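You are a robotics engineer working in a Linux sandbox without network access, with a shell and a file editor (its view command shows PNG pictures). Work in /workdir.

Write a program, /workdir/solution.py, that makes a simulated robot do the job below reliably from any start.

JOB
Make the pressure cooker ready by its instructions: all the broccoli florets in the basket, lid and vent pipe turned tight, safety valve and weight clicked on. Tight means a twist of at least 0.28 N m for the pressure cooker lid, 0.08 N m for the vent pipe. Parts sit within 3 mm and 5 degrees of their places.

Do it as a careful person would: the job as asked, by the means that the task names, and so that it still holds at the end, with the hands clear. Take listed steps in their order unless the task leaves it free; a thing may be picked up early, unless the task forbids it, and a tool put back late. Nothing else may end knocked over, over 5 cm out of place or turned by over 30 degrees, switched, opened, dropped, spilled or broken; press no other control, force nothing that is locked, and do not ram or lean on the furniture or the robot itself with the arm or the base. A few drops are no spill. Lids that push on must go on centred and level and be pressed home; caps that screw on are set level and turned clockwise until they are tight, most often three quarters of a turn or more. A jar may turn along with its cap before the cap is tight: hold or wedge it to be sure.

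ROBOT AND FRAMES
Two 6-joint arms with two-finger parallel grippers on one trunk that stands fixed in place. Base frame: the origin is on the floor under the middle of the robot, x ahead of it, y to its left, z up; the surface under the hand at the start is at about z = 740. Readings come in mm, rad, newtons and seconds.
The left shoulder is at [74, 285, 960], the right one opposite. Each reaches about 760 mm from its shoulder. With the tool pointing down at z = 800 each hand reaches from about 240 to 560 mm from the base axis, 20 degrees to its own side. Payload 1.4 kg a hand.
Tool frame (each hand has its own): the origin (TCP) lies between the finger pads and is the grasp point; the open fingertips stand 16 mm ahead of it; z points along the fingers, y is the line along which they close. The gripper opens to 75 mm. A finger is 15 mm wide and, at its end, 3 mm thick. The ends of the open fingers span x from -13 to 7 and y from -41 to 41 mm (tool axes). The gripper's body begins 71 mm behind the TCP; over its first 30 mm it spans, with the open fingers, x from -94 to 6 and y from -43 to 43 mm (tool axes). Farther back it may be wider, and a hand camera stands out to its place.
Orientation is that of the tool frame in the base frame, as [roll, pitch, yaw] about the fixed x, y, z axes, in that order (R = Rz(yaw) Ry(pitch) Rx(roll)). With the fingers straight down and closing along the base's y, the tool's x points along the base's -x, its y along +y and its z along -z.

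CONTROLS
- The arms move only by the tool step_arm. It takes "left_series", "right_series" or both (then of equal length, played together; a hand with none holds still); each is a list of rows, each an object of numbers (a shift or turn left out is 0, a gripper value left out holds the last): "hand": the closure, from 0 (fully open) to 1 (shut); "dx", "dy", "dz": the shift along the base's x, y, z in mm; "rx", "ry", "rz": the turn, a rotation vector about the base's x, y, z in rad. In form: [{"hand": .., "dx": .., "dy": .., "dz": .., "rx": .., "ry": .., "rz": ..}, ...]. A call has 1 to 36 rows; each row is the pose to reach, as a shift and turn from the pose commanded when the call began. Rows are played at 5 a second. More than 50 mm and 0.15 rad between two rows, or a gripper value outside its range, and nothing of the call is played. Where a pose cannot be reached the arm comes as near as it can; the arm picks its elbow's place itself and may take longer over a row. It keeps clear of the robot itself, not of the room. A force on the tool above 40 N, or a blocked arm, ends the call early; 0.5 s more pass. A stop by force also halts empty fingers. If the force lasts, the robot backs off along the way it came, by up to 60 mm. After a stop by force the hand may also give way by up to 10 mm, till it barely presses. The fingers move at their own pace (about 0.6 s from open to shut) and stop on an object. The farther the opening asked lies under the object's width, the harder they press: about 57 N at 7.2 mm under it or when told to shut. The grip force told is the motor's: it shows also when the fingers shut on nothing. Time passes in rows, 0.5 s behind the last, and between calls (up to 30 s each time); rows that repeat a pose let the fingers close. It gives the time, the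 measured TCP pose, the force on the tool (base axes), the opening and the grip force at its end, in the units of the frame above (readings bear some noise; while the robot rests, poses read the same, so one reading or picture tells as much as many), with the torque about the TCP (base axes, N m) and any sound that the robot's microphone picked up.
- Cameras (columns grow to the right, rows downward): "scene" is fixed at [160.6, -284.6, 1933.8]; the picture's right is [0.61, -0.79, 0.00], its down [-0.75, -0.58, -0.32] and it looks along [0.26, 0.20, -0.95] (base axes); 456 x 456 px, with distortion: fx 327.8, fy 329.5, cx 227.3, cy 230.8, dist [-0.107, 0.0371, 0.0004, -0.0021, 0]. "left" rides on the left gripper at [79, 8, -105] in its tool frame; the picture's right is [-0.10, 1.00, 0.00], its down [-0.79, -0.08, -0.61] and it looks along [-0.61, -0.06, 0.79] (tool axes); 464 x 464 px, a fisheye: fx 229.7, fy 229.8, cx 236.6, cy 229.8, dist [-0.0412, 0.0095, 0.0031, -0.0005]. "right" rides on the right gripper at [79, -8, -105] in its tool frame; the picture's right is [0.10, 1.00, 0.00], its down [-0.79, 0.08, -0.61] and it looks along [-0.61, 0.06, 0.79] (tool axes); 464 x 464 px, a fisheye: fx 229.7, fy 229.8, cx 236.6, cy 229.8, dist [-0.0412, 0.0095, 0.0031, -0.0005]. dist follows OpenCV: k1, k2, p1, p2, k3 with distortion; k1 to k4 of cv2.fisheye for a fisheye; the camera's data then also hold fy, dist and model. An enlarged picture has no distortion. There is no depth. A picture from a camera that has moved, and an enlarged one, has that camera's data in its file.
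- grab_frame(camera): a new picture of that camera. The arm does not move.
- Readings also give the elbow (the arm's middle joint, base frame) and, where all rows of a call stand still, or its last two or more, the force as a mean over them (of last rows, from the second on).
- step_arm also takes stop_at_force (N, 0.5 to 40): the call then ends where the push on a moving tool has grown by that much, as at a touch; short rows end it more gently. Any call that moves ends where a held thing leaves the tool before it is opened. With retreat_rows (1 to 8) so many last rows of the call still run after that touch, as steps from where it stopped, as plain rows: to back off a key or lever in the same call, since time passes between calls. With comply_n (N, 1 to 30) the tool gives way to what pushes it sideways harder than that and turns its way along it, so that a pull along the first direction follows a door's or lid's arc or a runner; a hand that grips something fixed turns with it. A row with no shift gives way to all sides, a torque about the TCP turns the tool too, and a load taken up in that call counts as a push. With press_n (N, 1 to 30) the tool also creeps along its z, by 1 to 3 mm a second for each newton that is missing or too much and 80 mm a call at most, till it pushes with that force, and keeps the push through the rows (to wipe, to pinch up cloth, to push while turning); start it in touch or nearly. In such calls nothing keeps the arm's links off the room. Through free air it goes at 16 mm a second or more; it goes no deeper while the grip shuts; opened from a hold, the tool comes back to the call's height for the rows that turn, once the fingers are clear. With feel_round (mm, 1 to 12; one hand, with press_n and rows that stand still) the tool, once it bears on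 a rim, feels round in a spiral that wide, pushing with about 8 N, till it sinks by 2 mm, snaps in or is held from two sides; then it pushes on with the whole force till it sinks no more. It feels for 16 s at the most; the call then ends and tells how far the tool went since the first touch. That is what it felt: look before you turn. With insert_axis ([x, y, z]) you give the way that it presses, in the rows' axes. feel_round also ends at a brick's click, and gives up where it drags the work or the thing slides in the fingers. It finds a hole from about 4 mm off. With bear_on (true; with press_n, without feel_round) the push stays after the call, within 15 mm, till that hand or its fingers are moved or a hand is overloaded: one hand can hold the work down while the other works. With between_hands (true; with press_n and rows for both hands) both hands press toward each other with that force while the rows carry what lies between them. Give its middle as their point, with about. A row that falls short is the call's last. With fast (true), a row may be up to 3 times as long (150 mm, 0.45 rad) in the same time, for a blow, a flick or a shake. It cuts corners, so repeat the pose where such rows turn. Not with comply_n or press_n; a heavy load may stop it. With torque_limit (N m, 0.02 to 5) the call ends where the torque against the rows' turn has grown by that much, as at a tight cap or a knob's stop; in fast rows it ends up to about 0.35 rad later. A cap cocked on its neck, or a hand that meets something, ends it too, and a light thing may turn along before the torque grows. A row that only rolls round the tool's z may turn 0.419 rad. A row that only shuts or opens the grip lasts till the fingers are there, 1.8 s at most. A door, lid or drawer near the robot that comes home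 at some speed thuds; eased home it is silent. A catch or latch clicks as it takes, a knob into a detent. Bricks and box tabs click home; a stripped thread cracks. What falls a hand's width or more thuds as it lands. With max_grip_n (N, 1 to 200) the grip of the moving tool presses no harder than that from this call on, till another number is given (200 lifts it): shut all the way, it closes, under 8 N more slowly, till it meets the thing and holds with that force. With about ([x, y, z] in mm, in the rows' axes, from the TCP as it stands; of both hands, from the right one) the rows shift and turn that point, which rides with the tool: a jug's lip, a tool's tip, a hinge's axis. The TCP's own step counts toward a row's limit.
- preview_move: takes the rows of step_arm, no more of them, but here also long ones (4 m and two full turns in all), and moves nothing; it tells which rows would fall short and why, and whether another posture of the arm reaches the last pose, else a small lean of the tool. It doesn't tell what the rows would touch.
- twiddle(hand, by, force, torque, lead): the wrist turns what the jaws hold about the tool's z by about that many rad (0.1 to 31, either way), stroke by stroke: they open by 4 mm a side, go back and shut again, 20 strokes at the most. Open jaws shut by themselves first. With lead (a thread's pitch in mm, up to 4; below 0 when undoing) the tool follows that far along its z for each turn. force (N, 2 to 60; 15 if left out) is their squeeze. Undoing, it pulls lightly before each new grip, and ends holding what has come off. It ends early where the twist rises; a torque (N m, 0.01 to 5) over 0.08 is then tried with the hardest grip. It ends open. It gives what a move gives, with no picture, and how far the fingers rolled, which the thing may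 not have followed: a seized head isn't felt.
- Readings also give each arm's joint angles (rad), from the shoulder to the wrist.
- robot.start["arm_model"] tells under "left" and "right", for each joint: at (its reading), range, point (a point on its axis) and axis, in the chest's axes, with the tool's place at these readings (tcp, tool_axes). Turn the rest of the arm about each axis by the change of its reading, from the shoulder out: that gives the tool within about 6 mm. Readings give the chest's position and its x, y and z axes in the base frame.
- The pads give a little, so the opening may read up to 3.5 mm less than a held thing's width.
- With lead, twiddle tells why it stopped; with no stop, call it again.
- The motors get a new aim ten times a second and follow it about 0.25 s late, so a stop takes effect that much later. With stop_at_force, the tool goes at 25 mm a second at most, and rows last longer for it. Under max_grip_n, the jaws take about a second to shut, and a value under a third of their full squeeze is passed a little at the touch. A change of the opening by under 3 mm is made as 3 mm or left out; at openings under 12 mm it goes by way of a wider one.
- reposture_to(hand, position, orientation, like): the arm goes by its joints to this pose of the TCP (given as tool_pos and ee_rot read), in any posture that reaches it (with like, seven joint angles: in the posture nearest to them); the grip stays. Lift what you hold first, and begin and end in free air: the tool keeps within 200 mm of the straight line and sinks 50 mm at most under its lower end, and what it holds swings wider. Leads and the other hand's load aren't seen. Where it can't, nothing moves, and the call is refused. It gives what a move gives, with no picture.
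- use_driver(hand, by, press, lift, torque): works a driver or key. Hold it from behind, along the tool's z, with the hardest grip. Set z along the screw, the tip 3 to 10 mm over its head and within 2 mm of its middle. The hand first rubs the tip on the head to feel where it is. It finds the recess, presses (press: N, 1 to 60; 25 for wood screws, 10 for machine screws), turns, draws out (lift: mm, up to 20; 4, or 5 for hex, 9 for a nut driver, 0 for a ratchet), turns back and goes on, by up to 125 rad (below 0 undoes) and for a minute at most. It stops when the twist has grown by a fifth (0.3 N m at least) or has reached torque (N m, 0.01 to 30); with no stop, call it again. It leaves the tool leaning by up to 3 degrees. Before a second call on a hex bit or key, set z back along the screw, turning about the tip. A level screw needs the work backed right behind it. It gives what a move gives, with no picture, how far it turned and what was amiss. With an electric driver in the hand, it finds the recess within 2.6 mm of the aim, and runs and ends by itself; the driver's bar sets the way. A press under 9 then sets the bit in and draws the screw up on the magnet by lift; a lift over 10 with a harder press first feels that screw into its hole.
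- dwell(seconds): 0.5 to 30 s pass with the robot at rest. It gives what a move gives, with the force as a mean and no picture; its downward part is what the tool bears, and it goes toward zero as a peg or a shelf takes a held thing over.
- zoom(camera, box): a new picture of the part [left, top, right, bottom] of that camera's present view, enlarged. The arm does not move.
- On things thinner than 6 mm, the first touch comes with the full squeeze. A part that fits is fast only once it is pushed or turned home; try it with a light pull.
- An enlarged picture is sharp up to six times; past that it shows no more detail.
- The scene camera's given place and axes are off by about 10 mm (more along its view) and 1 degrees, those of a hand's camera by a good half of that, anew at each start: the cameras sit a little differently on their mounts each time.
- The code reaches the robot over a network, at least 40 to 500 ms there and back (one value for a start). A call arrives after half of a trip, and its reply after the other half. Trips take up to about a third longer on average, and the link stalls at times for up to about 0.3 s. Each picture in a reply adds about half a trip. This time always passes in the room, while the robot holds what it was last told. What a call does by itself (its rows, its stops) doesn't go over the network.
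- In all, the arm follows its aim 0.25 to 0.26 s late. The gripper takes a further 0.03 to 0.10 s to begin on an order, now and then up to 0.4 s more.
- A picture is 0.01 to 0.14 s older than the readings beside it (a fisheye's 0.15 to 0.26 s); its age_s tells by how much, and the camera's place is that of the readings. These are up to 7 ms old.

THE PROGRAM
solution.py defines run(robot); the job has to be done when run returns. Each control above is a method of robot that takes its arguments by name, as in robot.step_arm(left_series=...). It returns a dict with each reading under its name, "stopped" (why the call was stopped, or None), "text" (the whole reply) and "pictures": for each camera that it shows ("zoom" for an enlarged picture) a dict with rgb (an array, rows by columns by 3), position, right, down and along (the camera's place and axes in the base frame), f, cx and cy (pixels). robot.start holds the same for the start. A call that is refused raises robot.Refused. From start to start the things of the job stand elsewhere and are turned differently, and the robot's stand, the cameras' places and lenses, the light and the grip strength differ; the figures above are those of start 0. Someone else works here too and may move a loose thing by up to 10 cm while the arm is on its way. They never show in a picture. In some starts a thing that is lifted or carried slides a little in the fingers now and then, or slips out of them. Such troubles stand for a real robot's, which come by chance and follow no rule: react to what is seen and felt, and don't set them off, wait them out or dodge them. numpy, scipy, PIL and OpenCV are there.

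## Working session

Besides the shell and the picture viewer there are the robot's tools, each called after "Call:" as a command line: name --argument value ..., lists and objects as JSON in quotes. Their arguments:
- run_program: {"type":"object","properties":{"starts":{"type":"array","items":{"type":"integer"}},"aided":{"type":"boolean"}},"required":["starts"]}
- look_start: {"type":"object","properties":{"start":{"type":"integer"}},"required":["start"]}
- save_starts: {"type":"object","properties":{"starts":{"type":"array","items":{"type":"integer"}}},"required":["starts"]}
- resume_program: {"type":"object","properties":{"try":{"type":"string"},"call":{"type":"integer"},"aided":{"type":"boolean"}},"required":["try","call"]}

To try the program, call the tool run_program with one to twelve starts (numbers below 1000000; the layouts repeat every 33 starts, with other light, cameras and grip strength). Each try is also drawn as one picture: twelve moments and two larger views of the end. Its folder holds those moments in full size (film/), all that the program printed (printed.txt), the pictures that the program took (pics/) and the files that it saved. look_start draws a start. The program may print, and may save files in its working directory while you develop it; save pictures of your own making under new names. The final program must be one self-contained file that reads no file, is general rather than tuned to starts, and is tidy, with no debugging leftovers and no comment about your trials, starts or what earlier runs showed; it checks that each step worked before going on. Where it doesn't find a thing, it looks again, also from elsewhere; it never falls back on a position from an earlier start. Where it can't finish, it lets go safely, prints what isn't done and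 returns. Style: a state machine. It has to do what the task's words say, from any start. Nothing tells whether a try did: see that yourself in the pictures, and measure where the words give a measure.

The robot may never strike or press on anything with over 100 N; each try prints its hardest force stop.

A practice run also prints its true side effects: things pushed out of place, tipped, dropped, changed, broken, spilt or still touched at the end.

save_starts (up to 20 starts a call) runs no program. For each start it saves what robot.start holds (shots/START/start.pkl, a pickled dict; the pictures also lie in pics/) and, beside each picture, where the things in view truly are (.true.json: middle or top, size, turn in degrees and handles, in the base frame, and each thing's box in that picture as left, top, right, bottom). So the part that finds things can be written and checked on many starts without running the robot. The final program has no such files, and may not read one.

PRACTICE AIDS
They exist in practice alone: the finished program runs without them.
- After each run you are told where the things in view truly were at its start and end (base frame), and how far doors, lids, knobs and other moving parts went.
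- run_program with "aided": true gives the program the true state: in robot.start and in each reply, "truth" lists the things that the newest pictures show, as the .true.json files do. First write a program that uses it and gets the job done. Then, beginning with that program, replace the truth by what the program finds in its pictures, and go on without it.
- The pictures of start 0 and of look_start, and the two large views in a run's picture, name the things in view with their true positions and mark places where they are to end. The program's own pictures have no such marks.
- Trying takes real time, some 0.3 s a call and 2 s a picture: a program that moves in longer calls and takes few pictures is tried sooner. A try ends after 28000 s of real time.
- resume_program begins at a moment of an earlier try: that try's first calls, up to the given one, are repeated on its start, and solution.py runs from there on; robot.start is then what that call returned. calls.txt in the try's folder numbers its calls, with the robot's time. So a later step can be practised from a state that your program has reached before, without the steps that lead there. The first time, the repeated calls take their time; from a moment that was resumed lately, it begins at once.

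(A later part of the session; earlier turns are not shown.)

```bash
cd /workdir; ls dev dev/src runs; wc -l dev/src/*
```

```text
dev:
base.py
build.sh
cam.py
dbg.py
e1.py
e2.py
e3.py
e4.py
e5.py
e6.py
fingercal.py
geo.py
ld.py
mk.sh
mont.py
plot.py
prof.py
see.py
src

dev/src:
00_head.py
10_geom.py
20_kin.py
30_view.py
35_fit.py
40_parts.py
45_things.py
50_arm.py
55_calib.py
57_search.py
60_plan.py
70_bench.py
80_job.py

runs:
001_start0
003_start0
004_start8
005_start8
006_start0
006_start8
007_start0
007_start11
007_start2
007_start3
007_start6
007_start8
008_start0
008_start10
008_start11
008_start2
008_start3
008_start4
008_start5
008_start6
009_start0
010_start0
011_start0
012_start0
013_start0
014_start0
   17 dev/src/00_head.py
  115 dev/src/10_geom.py
   98 dev/src/20_kin.py
   83 dev/src/30_view.py
  191 dev/src/35_fit.py
   64 dev/src/40_parts.py
  290 dev/src/45_things.py
  210 dev/src/50_arm.py
   54 dev/src/55_calib.py
  207 dev/src/57_search.py
  109 dev/src/60_plan.py
  223 dev/src/70_bench.py
  154 dev/src/80_job.py
 1815 total
```

```bash
cd /workdir; cat dev/src/00_head.py dev/src/10_geom.py dev/src/20_kin.py dev/src/30_view.py
```

```text
"""Assemble the pressure cooker by its instruction card, as a state machine.

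The arms' readings are some degrees off, so every fine move is steered by the hand camera:
models of the parts are fitted to its pictures and the hand moves relative to what it sees.
Lengths are in mm, angles in rad, poses are 4 x 4 matrices in the base frame.
"""
import collections
import functools

import cv2
import numpy as np
from scipy import ndimage
from scipy.spatial.transform import Rotation

rad = np.radians
TABLE = 740.0
UP = np.array([0.0, 0.0, 1.0])


# ---------------------------------------------------------------- geometry

class Trouble(Exception):
    """A step did not work out."""


def norm(v):
    return float(np.linalg.norm(v))


def unit(v):
    v = np.asarray(v, float)
    return v / (np.linalg.norm(v, axis=-1, keepdims=True) + 1e-12)


def wrap(angle):
    return (angle + np.pi) % (2 * np.pi) - np.pi


def heading(v):
    return float(np.arctan2(v[1], v[0]))


def toward(angle):
    return np.array([np.cos(angle), np.sin(angle), 0.0])


def turn(vector):
    return cv2.Rodrigues(np.asarray(vector, float))[0]


def turn_vector(matrix):
    return Rotation.from_matrix(matrix).as_rotvec()


def turn_onto(a, b):
    """The shortest turn that takes direction a to direction b."""
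    axis = np.cross(a, b)
    return turn(unit(axis) * np.arctan2(norm(axis), np.dot(a, b)))


def pose(place, axes=None):
    result = np.eye(4)
    result[:3, 3] = place
    if axes is not None:
        result[:3, :3] = axes
    return result


def inverse(frame):
    return pose(-frame[:3, :3].T @ frame[:3, 3], frame[:3, :3].T)


def spun(frame, angles):
    """The frame turned about its own z by each of the angles."""
    return frame @ np.array([pose(np.zeros(3), turn(angle * UP)) for angle in angles])


def apply(frame, points):
    return np.asarray(points, float) @ frame[:3, :3].T + frame[:3, 3]


def shifted(frame, shift):
    return pose(frame[:3, 3] + shift, frame[:3, :3])


def raised(frame, height):
    return pose(height * UP) @ frame


def backed(tool, distance):
    return tool @ pose(-distance * UP)


def turned(frame, matrix, about=None):
    """The frame turned by a matrix in the base's axes, about a point or its own origin."""
    about = frame[:3, 3] if about is None else about
    return pose(about + matrix @ (frame[:3, 3] - about), matrix @ frame[:3, :3])


def blend(a, b, share):
    matrix = turn(share * turn_vector(b[:3, :3] @ a[:3, :3].T))
    return pose(a[:3, 3] + share * (b[:3, 3] - a[:3, 3]), matrix @ a[:3, :3])


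def gap(a, b):
    """Distance and angle between two poses."""
    return norm(a[:3, 3] - b[:3, 3]), norm(turn_vector(a[:3, :3] @ b[:3, :3].T))


def levelled(frame, axis=UP):
    """The frame with its z turned onto the axis."""
    return turned(frame, turn_onto(frame[:3, 2], axis))


def tilt_of(frame):
    return float(np.arccos(np.clip(frame[2, 2], -1, 1)))


def flat_distance(a, b):
    return norm(np.subtract(a[:2], b[:2]))


def tool_axes(yaw, lean=0.0, lean_to=None):
    """Fingers down with the camera looking toward yaw, then leaning to point toward lean_to."""
    lean_to = yaw if lean_to is None else lean_to
    return turn(lean * toward(lean_to - np.pi / 2)) @ turn(yaw * UP) @ np.diag([-1.0, 1.0, -1.0])


def circle(radius, height=0.0, count=24, centre=(0.0, 0.0)):
    angle = np.arange(count) * 2 * np.pi / count
    return np.stack([centre[0] + radius * np.cos(angle), centre[1] + radius * np.sin(angle),
                     np.full(count, float(height))], 1)


# ---------------------------------------------------------------- the arm's reach and the hand's shape

UPPER_ARM, FOREARM, FOREARM_BEND, SHOULDER_OUT = 264.0, 252.2, 0.240, 20.0
WRIST_DROP, HAND_LENGTH, HAND_CRANK = 73.9, 166.4, 45.0
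FINGERTIP = 16.0
FULL_OPENING = 75.0


class Reach:
    """Where one arm can put its tool. A posture is azimuth, radius, height, pitch, side lean and roll."""

    def __init__(self, foot):
        self.foot = np.array(foot, float)

    def distance(self, place):
        return flat_distance(place, self.foot)

    def bearing(self, place):
        return heading(np.subtract(place[:2], self.foot[:2]))

    def posture(self, tools):
        cross = tools[..., :3, :] @ [-HAND_CRANK, 0, -HAND_LENGTH, 1] - self.foot
        azimuth = np.arctan2(cross[..., 1], cross[..., 0])
        cos, sin = np.cos(azimuth), np.sin(azimuth)
        x, z = [(cos * tools[..., 0, k] + sin * tools[..., 1, k], cos * tools[..., 1, k] - sin * tools[..., 0, k],
                 tools[..., 2, k]) for k in (0, 2)]
        pitch, side = np.arctan2(z[0], -z[2]), np.arcsin(np.clip(z[1], -1, 1))
        ahead, over = np.cos(pitch) * x[0] + np.sin(pitch) * x[2], np.cos(pitch) * x[2] - np.sin(pitch) * x[0]
        roll = np.arctan2(-np.cos(side) * x[1] - np.sin(side) * over, -ahead)
        return np.array([azimuth, np.hypot(cross[..., 0], cross[..., 1]), cross[..., 2], pitch, side, roll])

    def tool(self, posture):
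        azimuth, radius, height, pitch, side, roll = posture
        axes = turn(azimuth * UP) @ turn([0, -pitch, 0]) @ turn([side, 0, 0]) @ tool_axes(roll)
        cross = self.foot + radius * toward(azimuth) + height * UP
        return pose(cross + axes @ [HAND_CRANK, 0, HAND_LENGTH], axes)

    @staticmethod
    def fold(radius, height, pitch):
        """The wrist's place out from and over the shoulder, the upper arm's angle and the elbow's bend."""
        out = radius - WRIST_DROP * np.sin(pitch) - SHOULDER_OUT
        up = height + WRIST_DROP * np.cos(pitch)
        cosine = (out ** 2 + up ** 2 - UPPER_ARM ** 2 - FOREARM ** 2) / (2 * UPPER_ARM * FOREARM)
        bend = np.arccos(np.clip(cosine, -1, 1))
        shoulder = np.arctan2(out, up) - np.arctan2(FOREARM * np.sin(bend), UPPER_ARM + FOREARM * np.cos(bend))
        return out, up, shoulder, bend

    def joints(self, tool):
        """A point on each joint's axis, and the axis."""
        azimuth, radius, height, pitch, _, _ = self.posture(tool)
        out, up, shoulder, _ = self.fold(radius, height, pitch)
        ahead, across = toward(azimuth), toward(azimuth + np.pi / 2)
        root = self.foot + SHOULDER_OUT * ahead
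        cross = self.foot + radius * ahead + height * UP
        return [(self.foot, UP), (root, across),
                (root + UPPER_ARM * (np.sin(shoulder) * ahead + np.cos(shoulder) * UP), across),
                (root + out * ahead + up * UP, across),
                (cross, np.cos(pitch) * ahead + np.sin(pitch) * UP), (cross, tool[:3, 2])]

    def slack(self, tools):
        """How far the poses are inside the arm's limits, in mm (a hundredth of a rad counts as one)."""
        _, radius, height, pitch, side, roll = self.posture(tools)
        out, up, shoulder, bend = self.fold(radius, height, pitch)
        elbow = bend + FOREARM_BEND
        wrist = np.pi - pitch - shoulder - elbow
        joints = np.min([2.95 - elbow, shoulder + 0.6, 1.51 - abs(wrist), 1.35 - abs(side), 1.96 - abs(roll)], 0)
        return np.min([UPPER_ARM + FOREARM - 7 - np.hypot(out, up), out - 110, 100 * joints], 0)


def hand_shape(opening):
    """Balls (x, y, z, radius, allowance) in the tool frame that fill the fingers, the gripper's body and the camera.

    The allowance counts as clearance: the fingertips are placed better than the rest and have to come close.
    """
    balls = []
    for side in (-1, 1):
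        for x, z, thick, radius in ((-2, 13, 3, 3), (2, 2, 5, 4), (-9, 2, 5, 4), (0, -16, 12, 6), (-17, -16, 10, 6),
                                    (-2, -38, 22, 9), (-38, -38, 16, 8), (-8, -60, 34, 10), (-45, -60, 30, 10),
                                    (-66, -56, 16, 8), (-86, -70, 20, 9)):
            balls.append((x, side * (opening / 2 + max(thick - radius, radius / 2)), z, radius))
        balls += [(x, side * 32, -88, 13) for x in (-6, -44, -82)]
    balls += [(-44, 0, -120, 32), (-44, 0, -166, 34), (-90, 0, -180, 40), (-44, 0, -230, 45)]
    balls += [(x, 0, -135 + 0.16 * (x + 16), 8) for x in (0, 20, 40, 60)] + [(88, 0, -116, 26)]
    balls = np.array(balls, float)
    return np.column_stack([balls, np.clip(0.15 * (balls[:, 2] + 30), 0, 6)])


def hand_blocks(opening):
    """Convex blocks in the tool frame that cover what the hand camera sees of its own hand."""
    tip = [(7, 0, 17), (8, 2, 15), (8.5, 6.5, -13.5), (8.5, 0, -13.5), (-5, 0, 17), (-19, 0, 0), (-31, 0, -13.5)]
    root = [(8.5, 6.5, -13.5), (8.5, 0, -13.5), (-31, 0, -13.5), (9.5, 22.5, -52), (10, 26, -68), (10, 0, -68),
            (-44, 0, -29.5), (-90, 0, -68), (-90, 20, -68)]
    blocks = [(np.array(block) + [0, opening / 2, 0]) * [1, side, 1] for block in (tip, root) for side in (-1, 1)]
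    for xs, ys, zs in (((-94, 10), (-50, 50), (-105, -60)), ((-76, -10), (-34, 34), (-190, -100))):
        blocks.append(np.array([(x, y, z) for x in xs for y in ys for z in zs], float))
    return blocks


# ---------------------------------------------------------------- pictures

class View:
    """One picture of a hand camera, with the camera's and the tool's pose at that moment."""

    def __init__(self, picture, arm):
        self.rgb = np.asarray(picture["rgb"])
        self.size = self.rgb.shape[0]
        self.focal = np.array([picture["f"], picture.get("fy", picture["f"])], float)
        self.centre = np.array([picture["cx"], picture["cy"]], float)
        self.fisheye = np.array(picture["dist"], float) if picture.get("model") == "fisheye" else None
        self.arm, self.reading, self.opening = arm, arm.reading, arm.opening
        self.aim()

    def aim(self):
        """Take the poses from the arm's present calibration."""
        self.tool = self.arm.actual(self.reading)
        self.camera = self.arm.camera(self.tool)
        self.eye = self.camera[:3, 3]

    def spread(self, angle):
        square = angle * angle
        k = self.fisheye
        return 1 + square * (k[0] + square * (k[1] + square * (k[2] + square * k[3])))

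    def project(self, points):
        local = (np.asarray(points, float) - self.eye) @ self.camera[:3, :3]
        if self.fisheye is None:
            flat = local[..., :2] / np.maximum(local[..., 2:], 1.0)
        else:
            off = np.linalg.norm(local[..., :2], axis=-1, keepdims=True) + 1e-9
            angle = np.arctan2(off, local[..., 2:])
            flat = local[..., :2] / off * angle * self.spread(angle)
        return flat * self.focal + self.centre

    def rays(self, pixels):
        flat = (np.asarray(pixels, float) - self.centre) / self.focal
        if self.fisheye is None:
            local = np.concatenate([flat, np.ones_like(flat[..., :1])], -1)
        else:
            off = np.linalg.norm(flat, axis=-1, keepdims=True) + 1e-9
            angle = off
            for _ in range(6):
                angle = off / self.spread(angle)
            local = np.concatenate([flat / off * np.sin(angle), np.cos(angle)], -1)
        return unit(local) @ self.camera[:3, :3].T

    def on_level(self, pixels, height):
        rays = self.rays(pixels)
        return self.eye + rays * (height - self.eye[2]) / np.minimum(rays[..., 2:], -1e-3)

    def sample(self, image, pixels):
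        pixels = np.asarray(pixels, np.float32)
        flat = pixels.reshape(-1, pixels.shape[-2], 2)
        values = cv2.remap(image, flat[..., 0], flat[..., 1], cv2.INTER_LINEAR, borderMode=cv2.BORDER_REPLICATE)
        return values.reshape(pixels.shape[:-1] + image.shape[2:])

    def logs(self, blur):
        return np.log(cv2.GaussianBlur(self.rgb.astype(np.float32), (0, 0), blur) + 8)

    def clear(self):
        """1 where the picture shows the room, 0 on the hand itself and outside the lens's circle."""
        mask = np.ones((self.size, self.size), np.uint8)
        for block in hand_blocks(self.opening):
            corners = apply(self.tool, block)
            points = corners[:, None] + np.linspace(0, 1, 5)[:, None, None, None] * (corners - corners[:, None])
            pixels = np.clip(self.project(points.reshape(-1, 3)), -20000, 20000)
            cv2.fillConvexPoly(mask, cv2.convexHull(np.round(pixels).astype(np.int32)), 0)
        if self.fisheye is not None:
            rows, columns = np.indices(mask.shape)
            mask[np.hypot(columns - self.centre[0], rows - self.centre[1]) > 1.03 * self.focal[0]] = 0
        return cv2.erode(mask, np.ones((5, 5), np.uint8), borderType=cv2.BORDER_CONSTANT, borderValue=0)

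    def shows(self, pixels):
        columns, rows = np.moveaxis(np.clip(np.round(pixels), 0, self.size - 1).astype(int), -1, 0)
        return self.clear[rows, columns] > 0

    def sharp(self):
        return self.logs(0.7 if self.focal[0] < 500 else 1.1)
```

```bash
cd /workdir; cat dev/src/35_fit.py dev/src/40_parts.py
```

```text
# ---------------------------------------------------------------- fitting edge models to pictures

# What changes in the logarithms of red, green and blue on leaving a thing across its edge.
ANY = (0.0, 0.0, 0.0)
GREY = (1.0, 0.0, -1.0)
DARK = (0.6, 0.3, 0.0)
BRIGHT = (-0.2, -0.3, -0.5)
BLUE = (0.7, 0.0, -0.7)
RED = (-0.7, 0.7, 0.0)
BRASS = (0.0, -1.0, 1.0)


def edges(points, along, outward, colour, weight=1.0):
    """Rows of point, tangent, outward direction, colour change and weight, in a thing's own frame."""
    rows = np.empty((len(points), 13))
    rows[:, :3], rows[:, 3:6], rows[:, 6:9], rows[:, 9:12], rows[:, 12] = points, along, outward, colour, weight
    return rows


def rim(radius, height, colour, count=60, weight=1.0, centre=(0.0, 0.0)):
    outward = circle(1.0, 0.0, count)
    return edges(circle(radius, height, count, centre), np.cross(UP, outward), outward, colour, weight)


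def wire(middles, along, thickness, eye, colour, weight=1.0):
    """Both flanks of a round wire, as seen from the eye."""
    side = unit(np.cross(along, middles - eye))
    return np.vstack([edges(middles + sign * thickness / 2 * side, along, sign * side, colour, weight)
                      for sign in (-1, 1)])


def hoop(radius, height, thickness, eye, colour, count=60, weight=1.0):
    along = np.cross(UP, circle(1.0, 0.0, count))
    return wire(circle(radius, height, count), along, thickness, eye, colour, weight)


def turned_body(profile, centre=(0.0, 0.0), count=48):
    return np.vstack([circle(radius, height, count, centre) for radius, height in profile])


def as_seen(points, eye, toward_point):
    """The points on a picture plane across the line of sight."""
    local = (points - eye) @ turn_onto(UP, unit(toward_point - eye))
    return (1000 * local[:, :2] / np.maximum(local[:, 2:], 1.0)).astype(np.float32)


def outline(body, eye, colour, count=48, weight=1.0):
    """The outline of a convex body, given by its corners, as seen from the eye."""
    middle = body.mean(0)
    flat = as_seen(body, eye, middle)
    order = cv2.convexHull(flat, returnPoints=False)[:, 0]
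    order = np.r_[order, order[0]]
    run = np.r_[0, np.cumsum(np.linalg.norm(np.diff(flat[order], axis=0), axis=1))]
    at = np.interp((np.arange(count) + 0.5) / count * run[-1], run, np.arange(len(order)))
    a, b = body[order[at.astype(int)]], body[order[at.astype(int) + 1]]
    points = a + (at % 1)[:, None] * (b - a)
    return edges(points, unit(b - a), unit(points - middle), colour, weight)


def not_behind(rows, body, eye, margin=6.0):
    """The rows that a convex body does not cover."""
    middle = body.mean(0)
    hull = cv2.convexHull(as_seen(body, eye, middle))
    depth = [cv2.pointPolygonTest(hull, (float(x), float(y)), True) for x, y in as_seen(rows[:, :3], eye, middle)]
    return rows[np.array(depth) < -margin] if len(rows) else rows


def seen_through(rows, radius, height, eye):
    """The rows that show through a round opening."""
    share = (height - rows[:, 2:3]) / (eye[2] - rows[:, 2:3])
    return rows[np.linalg.norm(rows[:, :2] + share * (eye[:2] - rows[:, :2]), axis=1) < radius]


class Probe:
    """The picture's edges near a model's edges: where they lie across them, and how each shift moves the model."""

    def __init__(self, view, rows, frame, reach, pivot):
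        points = apply(frame, rows[:, :3])
        pixels = view.project(points)
        slopes = np.stack([view.project(points + 0.1 * axis) - pixels for axis in np.eye(3)], 2) / 0.1
        along = unit(np.einsum("nij,nj->ni", slopes, rows[:, 3:6] @ frame[:3, :3].T))
        outward = np.einsum("nij,nj->ni", slopes, rows[:, 6:9] @ frame[:3, :3].T)
        normal = along[:, ::-1] * [1, -1]
        normal *= np.where(np.sum(normal * outward, 1, keepdims=True) < 0, -1, 1)
        push = np.einsum("ni,nij->nj", normal, slopes)
        self.jacobian = np.hstack([push, np.cross(points - pivot, push)])
        self.weight = rows[:, 12] * view.shows(pixels)
        self.seen = self.weight.sum() / max(rows[:, 12].sum(), 1e-6)

        offsets = np.arange(-reach - 2, reach + 3)
        across = pixels[:, None] + offsets[:, None] * normal[:, None]
        values = sum(view.sample(view.sharp, across + step * along[:, None]) for step in (-1.5, 0, 1.5)) / 3
        change = values[:, 2:] - values[:, :-2]
        signed = np.einsum("nkc,nc->nk", change, rows[:, 9:12])
        response = np.where(rows[:, 9:12].any(1)[:, None], signed, np.linalg.norm(change, axis=2) * 0.45)
        before, middle, after = response[:, :-2], response[:, 1:-1], response[:, 2:]
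        peaks = np.where((middle > before) & (middle >= after) & view.shows(across[:, 2:-2]), middle, 0)
        best = np.argsort(-peaks, 1)[:, :min(6, reach)]
        fine = 0.5 * (before - after) / np.minimum(before - 2 * middle + after, -1e-6)
        self.place = best - reach + np.clip(np.take_along_axis(fine, best, 1), -0.5, 0.5)
        height = np.maximum(np.take_along_axis(peaks, best, 1) - 0.015, 0)
        self.strength = height / (height + 0.06)

    def match(self, change, width):
        return self.strength * np.exp(-0.5 * ((self.place - (self.jacobian @ change)[:, None]) / width) ** 2)

    def scores(self, changes, width):
        grid = np.arange(-60, 61)
        table = np.max(self.strength[:, None] * np.exp(-0.5 * ((self.place[:, None] - grid[:, None]) / width) ** 2), 2)
        columns = np.clip(np.round(self.jacobian @ changes.T).astype(int) + 60, 0, 120)
        return self.weight @ np.take_along_axis(table, columns, 1) / max(self.weight.sum(), 1e-6)


class Fit:
    """A pose with the mean strength of the edges that bear it out and the share of the model in view."""

    def __init__(self, frame, score, seen):
        self.frame, self.score, self.seen = frame, score, seen
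        self.place = frame[:3, 3]


def leeway(across, up, tilt, yaw=0.01):
    """The inverse spread of a guess at a thing that stands on something."""
    return np.diag(np.array([across, across, up, tilt, tilt, yaw], float) ** -2)


def leeway_in_hand(tool, slide, swing):
    """The same for a thing between the fingers, which can slide along them and swing about their closing line."""
    axes = np.kron(np.eye(2), tool[:3, :3])
    return axes @ np.diag(np.array([slide, 1.2, slide, min(swing, 0.03), swing, 0.03], float) ** -2) @ axes.T


def fit(view, model, guess, information, search=0.0, height=0.0):
    """Fit model(eye) from a guess that has some leeway.

    search is the width in mm over which other starting points are tried; height is that of the pivot.
    """

    def probe(frame, reach):
        rows = model(apply(inverse(frame), view.eye))
        return Probe(view, rows, frame, reach, apply(frame, height * UP))

    def moved(frame, change):
        return shifted(turned(frame, turn(change[3:]), apply(frame, height * UP)), change[:3])

    def offset(frame):
        return np.r_[apply(frame, height * UP) - apply(guess, height * UP),
                     turn_vector(frame[:3, :3] @ guess[:3, :3].T)]

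    def refine(frame, widths):
        for width in widths:
            edge, change, off = probe(frame, int(3 * width) + 3), np.zeros(6), offset(frame)
            for _ in range(5):
                match = edge.match(change, width)
                mass = match.sum(1) + 1e-9
                weight = 0.3 * edge.weight * match.max(1) * mass / (mass + 0.1) / width ** 2
                wanted = np.sum(match * edge.place, 1) / mass
                normal = edge.jacobian.T * weight
                change = np.linalg.solve(normal @ edge.jacobian + information,
                                         normal @ wanted - information @ off)
            frame = moved(frame, change)
        return Fit(frame, edge.weight @ edge.match(change, 1.0).max(1) / max(edge.weight.sum(), 1e-6), edge.seen)

    def scanned(depth):
        """The best starting points at one distance from the eye."""
        frame = shifted(guess, depth * sight[:, 2])
        scale = norm(view.project(pivot + depth * sight[:, 2] + sight[:, 0]) - view.project(pivot))
        reach = int(np.clip(search * scale, 4, 45))
        steps = np.arange(-reach, reach + 1, 1.5) / scale
        grid = np.stack(np.meshgrid(steps, steps, [0.0], indexing="ij"), -1)[:, :, 0] @ sight.T
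        changes = np.concatenate([grid, 0 * grid], -1)
        edge = probe(frame, reach + 6)
        scores = edge.scores(changes.reshape(-1, 6), 1.8).reshape(grid.shape[:2]) * min(1, 3 * edge.seen)
        tops = np.argwhere(scores == ndimage.maximum_filter(scores, 5))
        return [(scores[i, j], moved(frame, changes[i, j])) for i, j in tops]

    starts = [guess]
    if search:
        pivot = apply(guess, height * UP)
        sight = turn_onto(UP, unit(pivot - view.eye))
        pixels = view.project(apply(guess, model(apply(inverse(guess), view.eye))[:, :3]))
        step = 3.0 * norm(pivot - view.eye) / np.linalg.norm(pixels - pixels.mean(0), axis=1).mean()
        count = int(np.clip(round(2 / np.sqrt(information[2, 2]) / step), 0, 7))
        found = sum((scanned(k * step) for k in range(-count, count + 1)), [])
        starts += [frame for _, frame in sorted(found, key=lambda one: -one[0])[:6]]
    rough = [refine(start, (3.0, 2.0, 1.3)) for start in starts]
    best = max(rough, key=lambda one: one.score * one.seen ** 0.25
               - 0.004 * offset(one.frame) @ information @ offset(one.frame))
    return refine(best.frame, (1.0, 0.8))


# ---------------------------------------------------------------- the parts' shapes (origin under the middle, z up)

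def finger_edges(opening):
    corners = np.array([(6.6, 0.0, 16.9), (8.1, 1.7, 14.0), (8.7, 6.4, -13.4), (9.5, 21.8, -51.7),
                        (-4.6, 0.0, 16.7), (-19.2, 0.0, 0.0), (-34.0, 0.1, -17.6)])
    rows = []
    for side in (-1, 1):
        points = (corners + [0, opening / 2, 0]) * [1, side, 1]
        for a, b, count, weight, outward in ((0, 1, 4, 3, UP), (1, 2, 14, 1, (0, side, 0)), (2, 3, 24, 1, (0, side, 0)),
                                             (0, 4, 4, 1, (0, -side, 0)), (4, 5, 8, 1, (0, -side, 0)),
                                             (5, 6, 10, 1, (0, -side, 0))):
            share = (np.arange(count)[:, None] + 0.5) / count
            rows.append(edges(points[a] + share * (points[b] - points[a]), unit(points[b] - points[a]), outward,
                              (0.8, 0.2, -0.3), weight))
    return np.vstack(rows)


def rounded(radius, low, high, edge):
    """The profile of a cylinder whose upper edge is rounded."""
    return [(radius, low), (radius, high - edge), (radius - 0.29 * edge, high - 0.29 * edge), (radius - edge, high)]


VALVE_CAP = turned_body([(7.8, 7.1), (8.65, 7.45)] + rounded(9, 8.3, 20, 1.2))
PIPE_NUT = turned_body([(9.81, 0), (9.81, 12)], count=6)
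PIPE_TUBE = turned_body([(4.45, 12), (4.45, 32)], count=32)
WEIGHT_CAP = turned_body([(15, 18), (15, 20)])
WEIGHT_KNOB = turned_body(rounded(9, 23, 33, 2))
LID_KNOB = turned_body([(22, 36), (22, 56)])
BASKET_KNOB = turned_body([(9, 56), (9, 73)], count=24)


def valve_edges(eye):
    return outline(VALVE_CAP, eye, RED)


def pipe_edges(eye):
    return np.vstack([not_behind(outline(PIPE_NUT, eye, BRASS), PIPE_TUBE, eye),
                      not_behind(outline(PIPE_TUBE, eye, BRASS, 40), PIPE_NUT, eye)])


def weight_edges(eye):
    return np.vstack([not_behind(outline(WEIGHT_CAP, eye, GREY), WEIGHT_KNOB, eye), outline(WEIGHT_KNOB, eye, ANY, 32)])


def lid_edges(eye):
    return np.vstack([not_behind(rim(97.2, 14, GREY, 90), LID_KNOB, eye), rim(21, 55, ANY, 30)])


def pot_edges(eye):
    return np.vstack([rim(92, 113.5, GREY), rim(77, 110, ANY)])


def trivet_edges(eye):
    return np.vstack([hoop(70.5, 23, 4, eye, ANY), rim(11, 25, ANY, 16)])


def basket_edges(eye):
    return np.vstack([rim(73, 40, GREY), rim(70, 40, ANY)])


def ring_edges(eye):
    return hoop(82.5, 4.5, 9, eye, BLUE)
```

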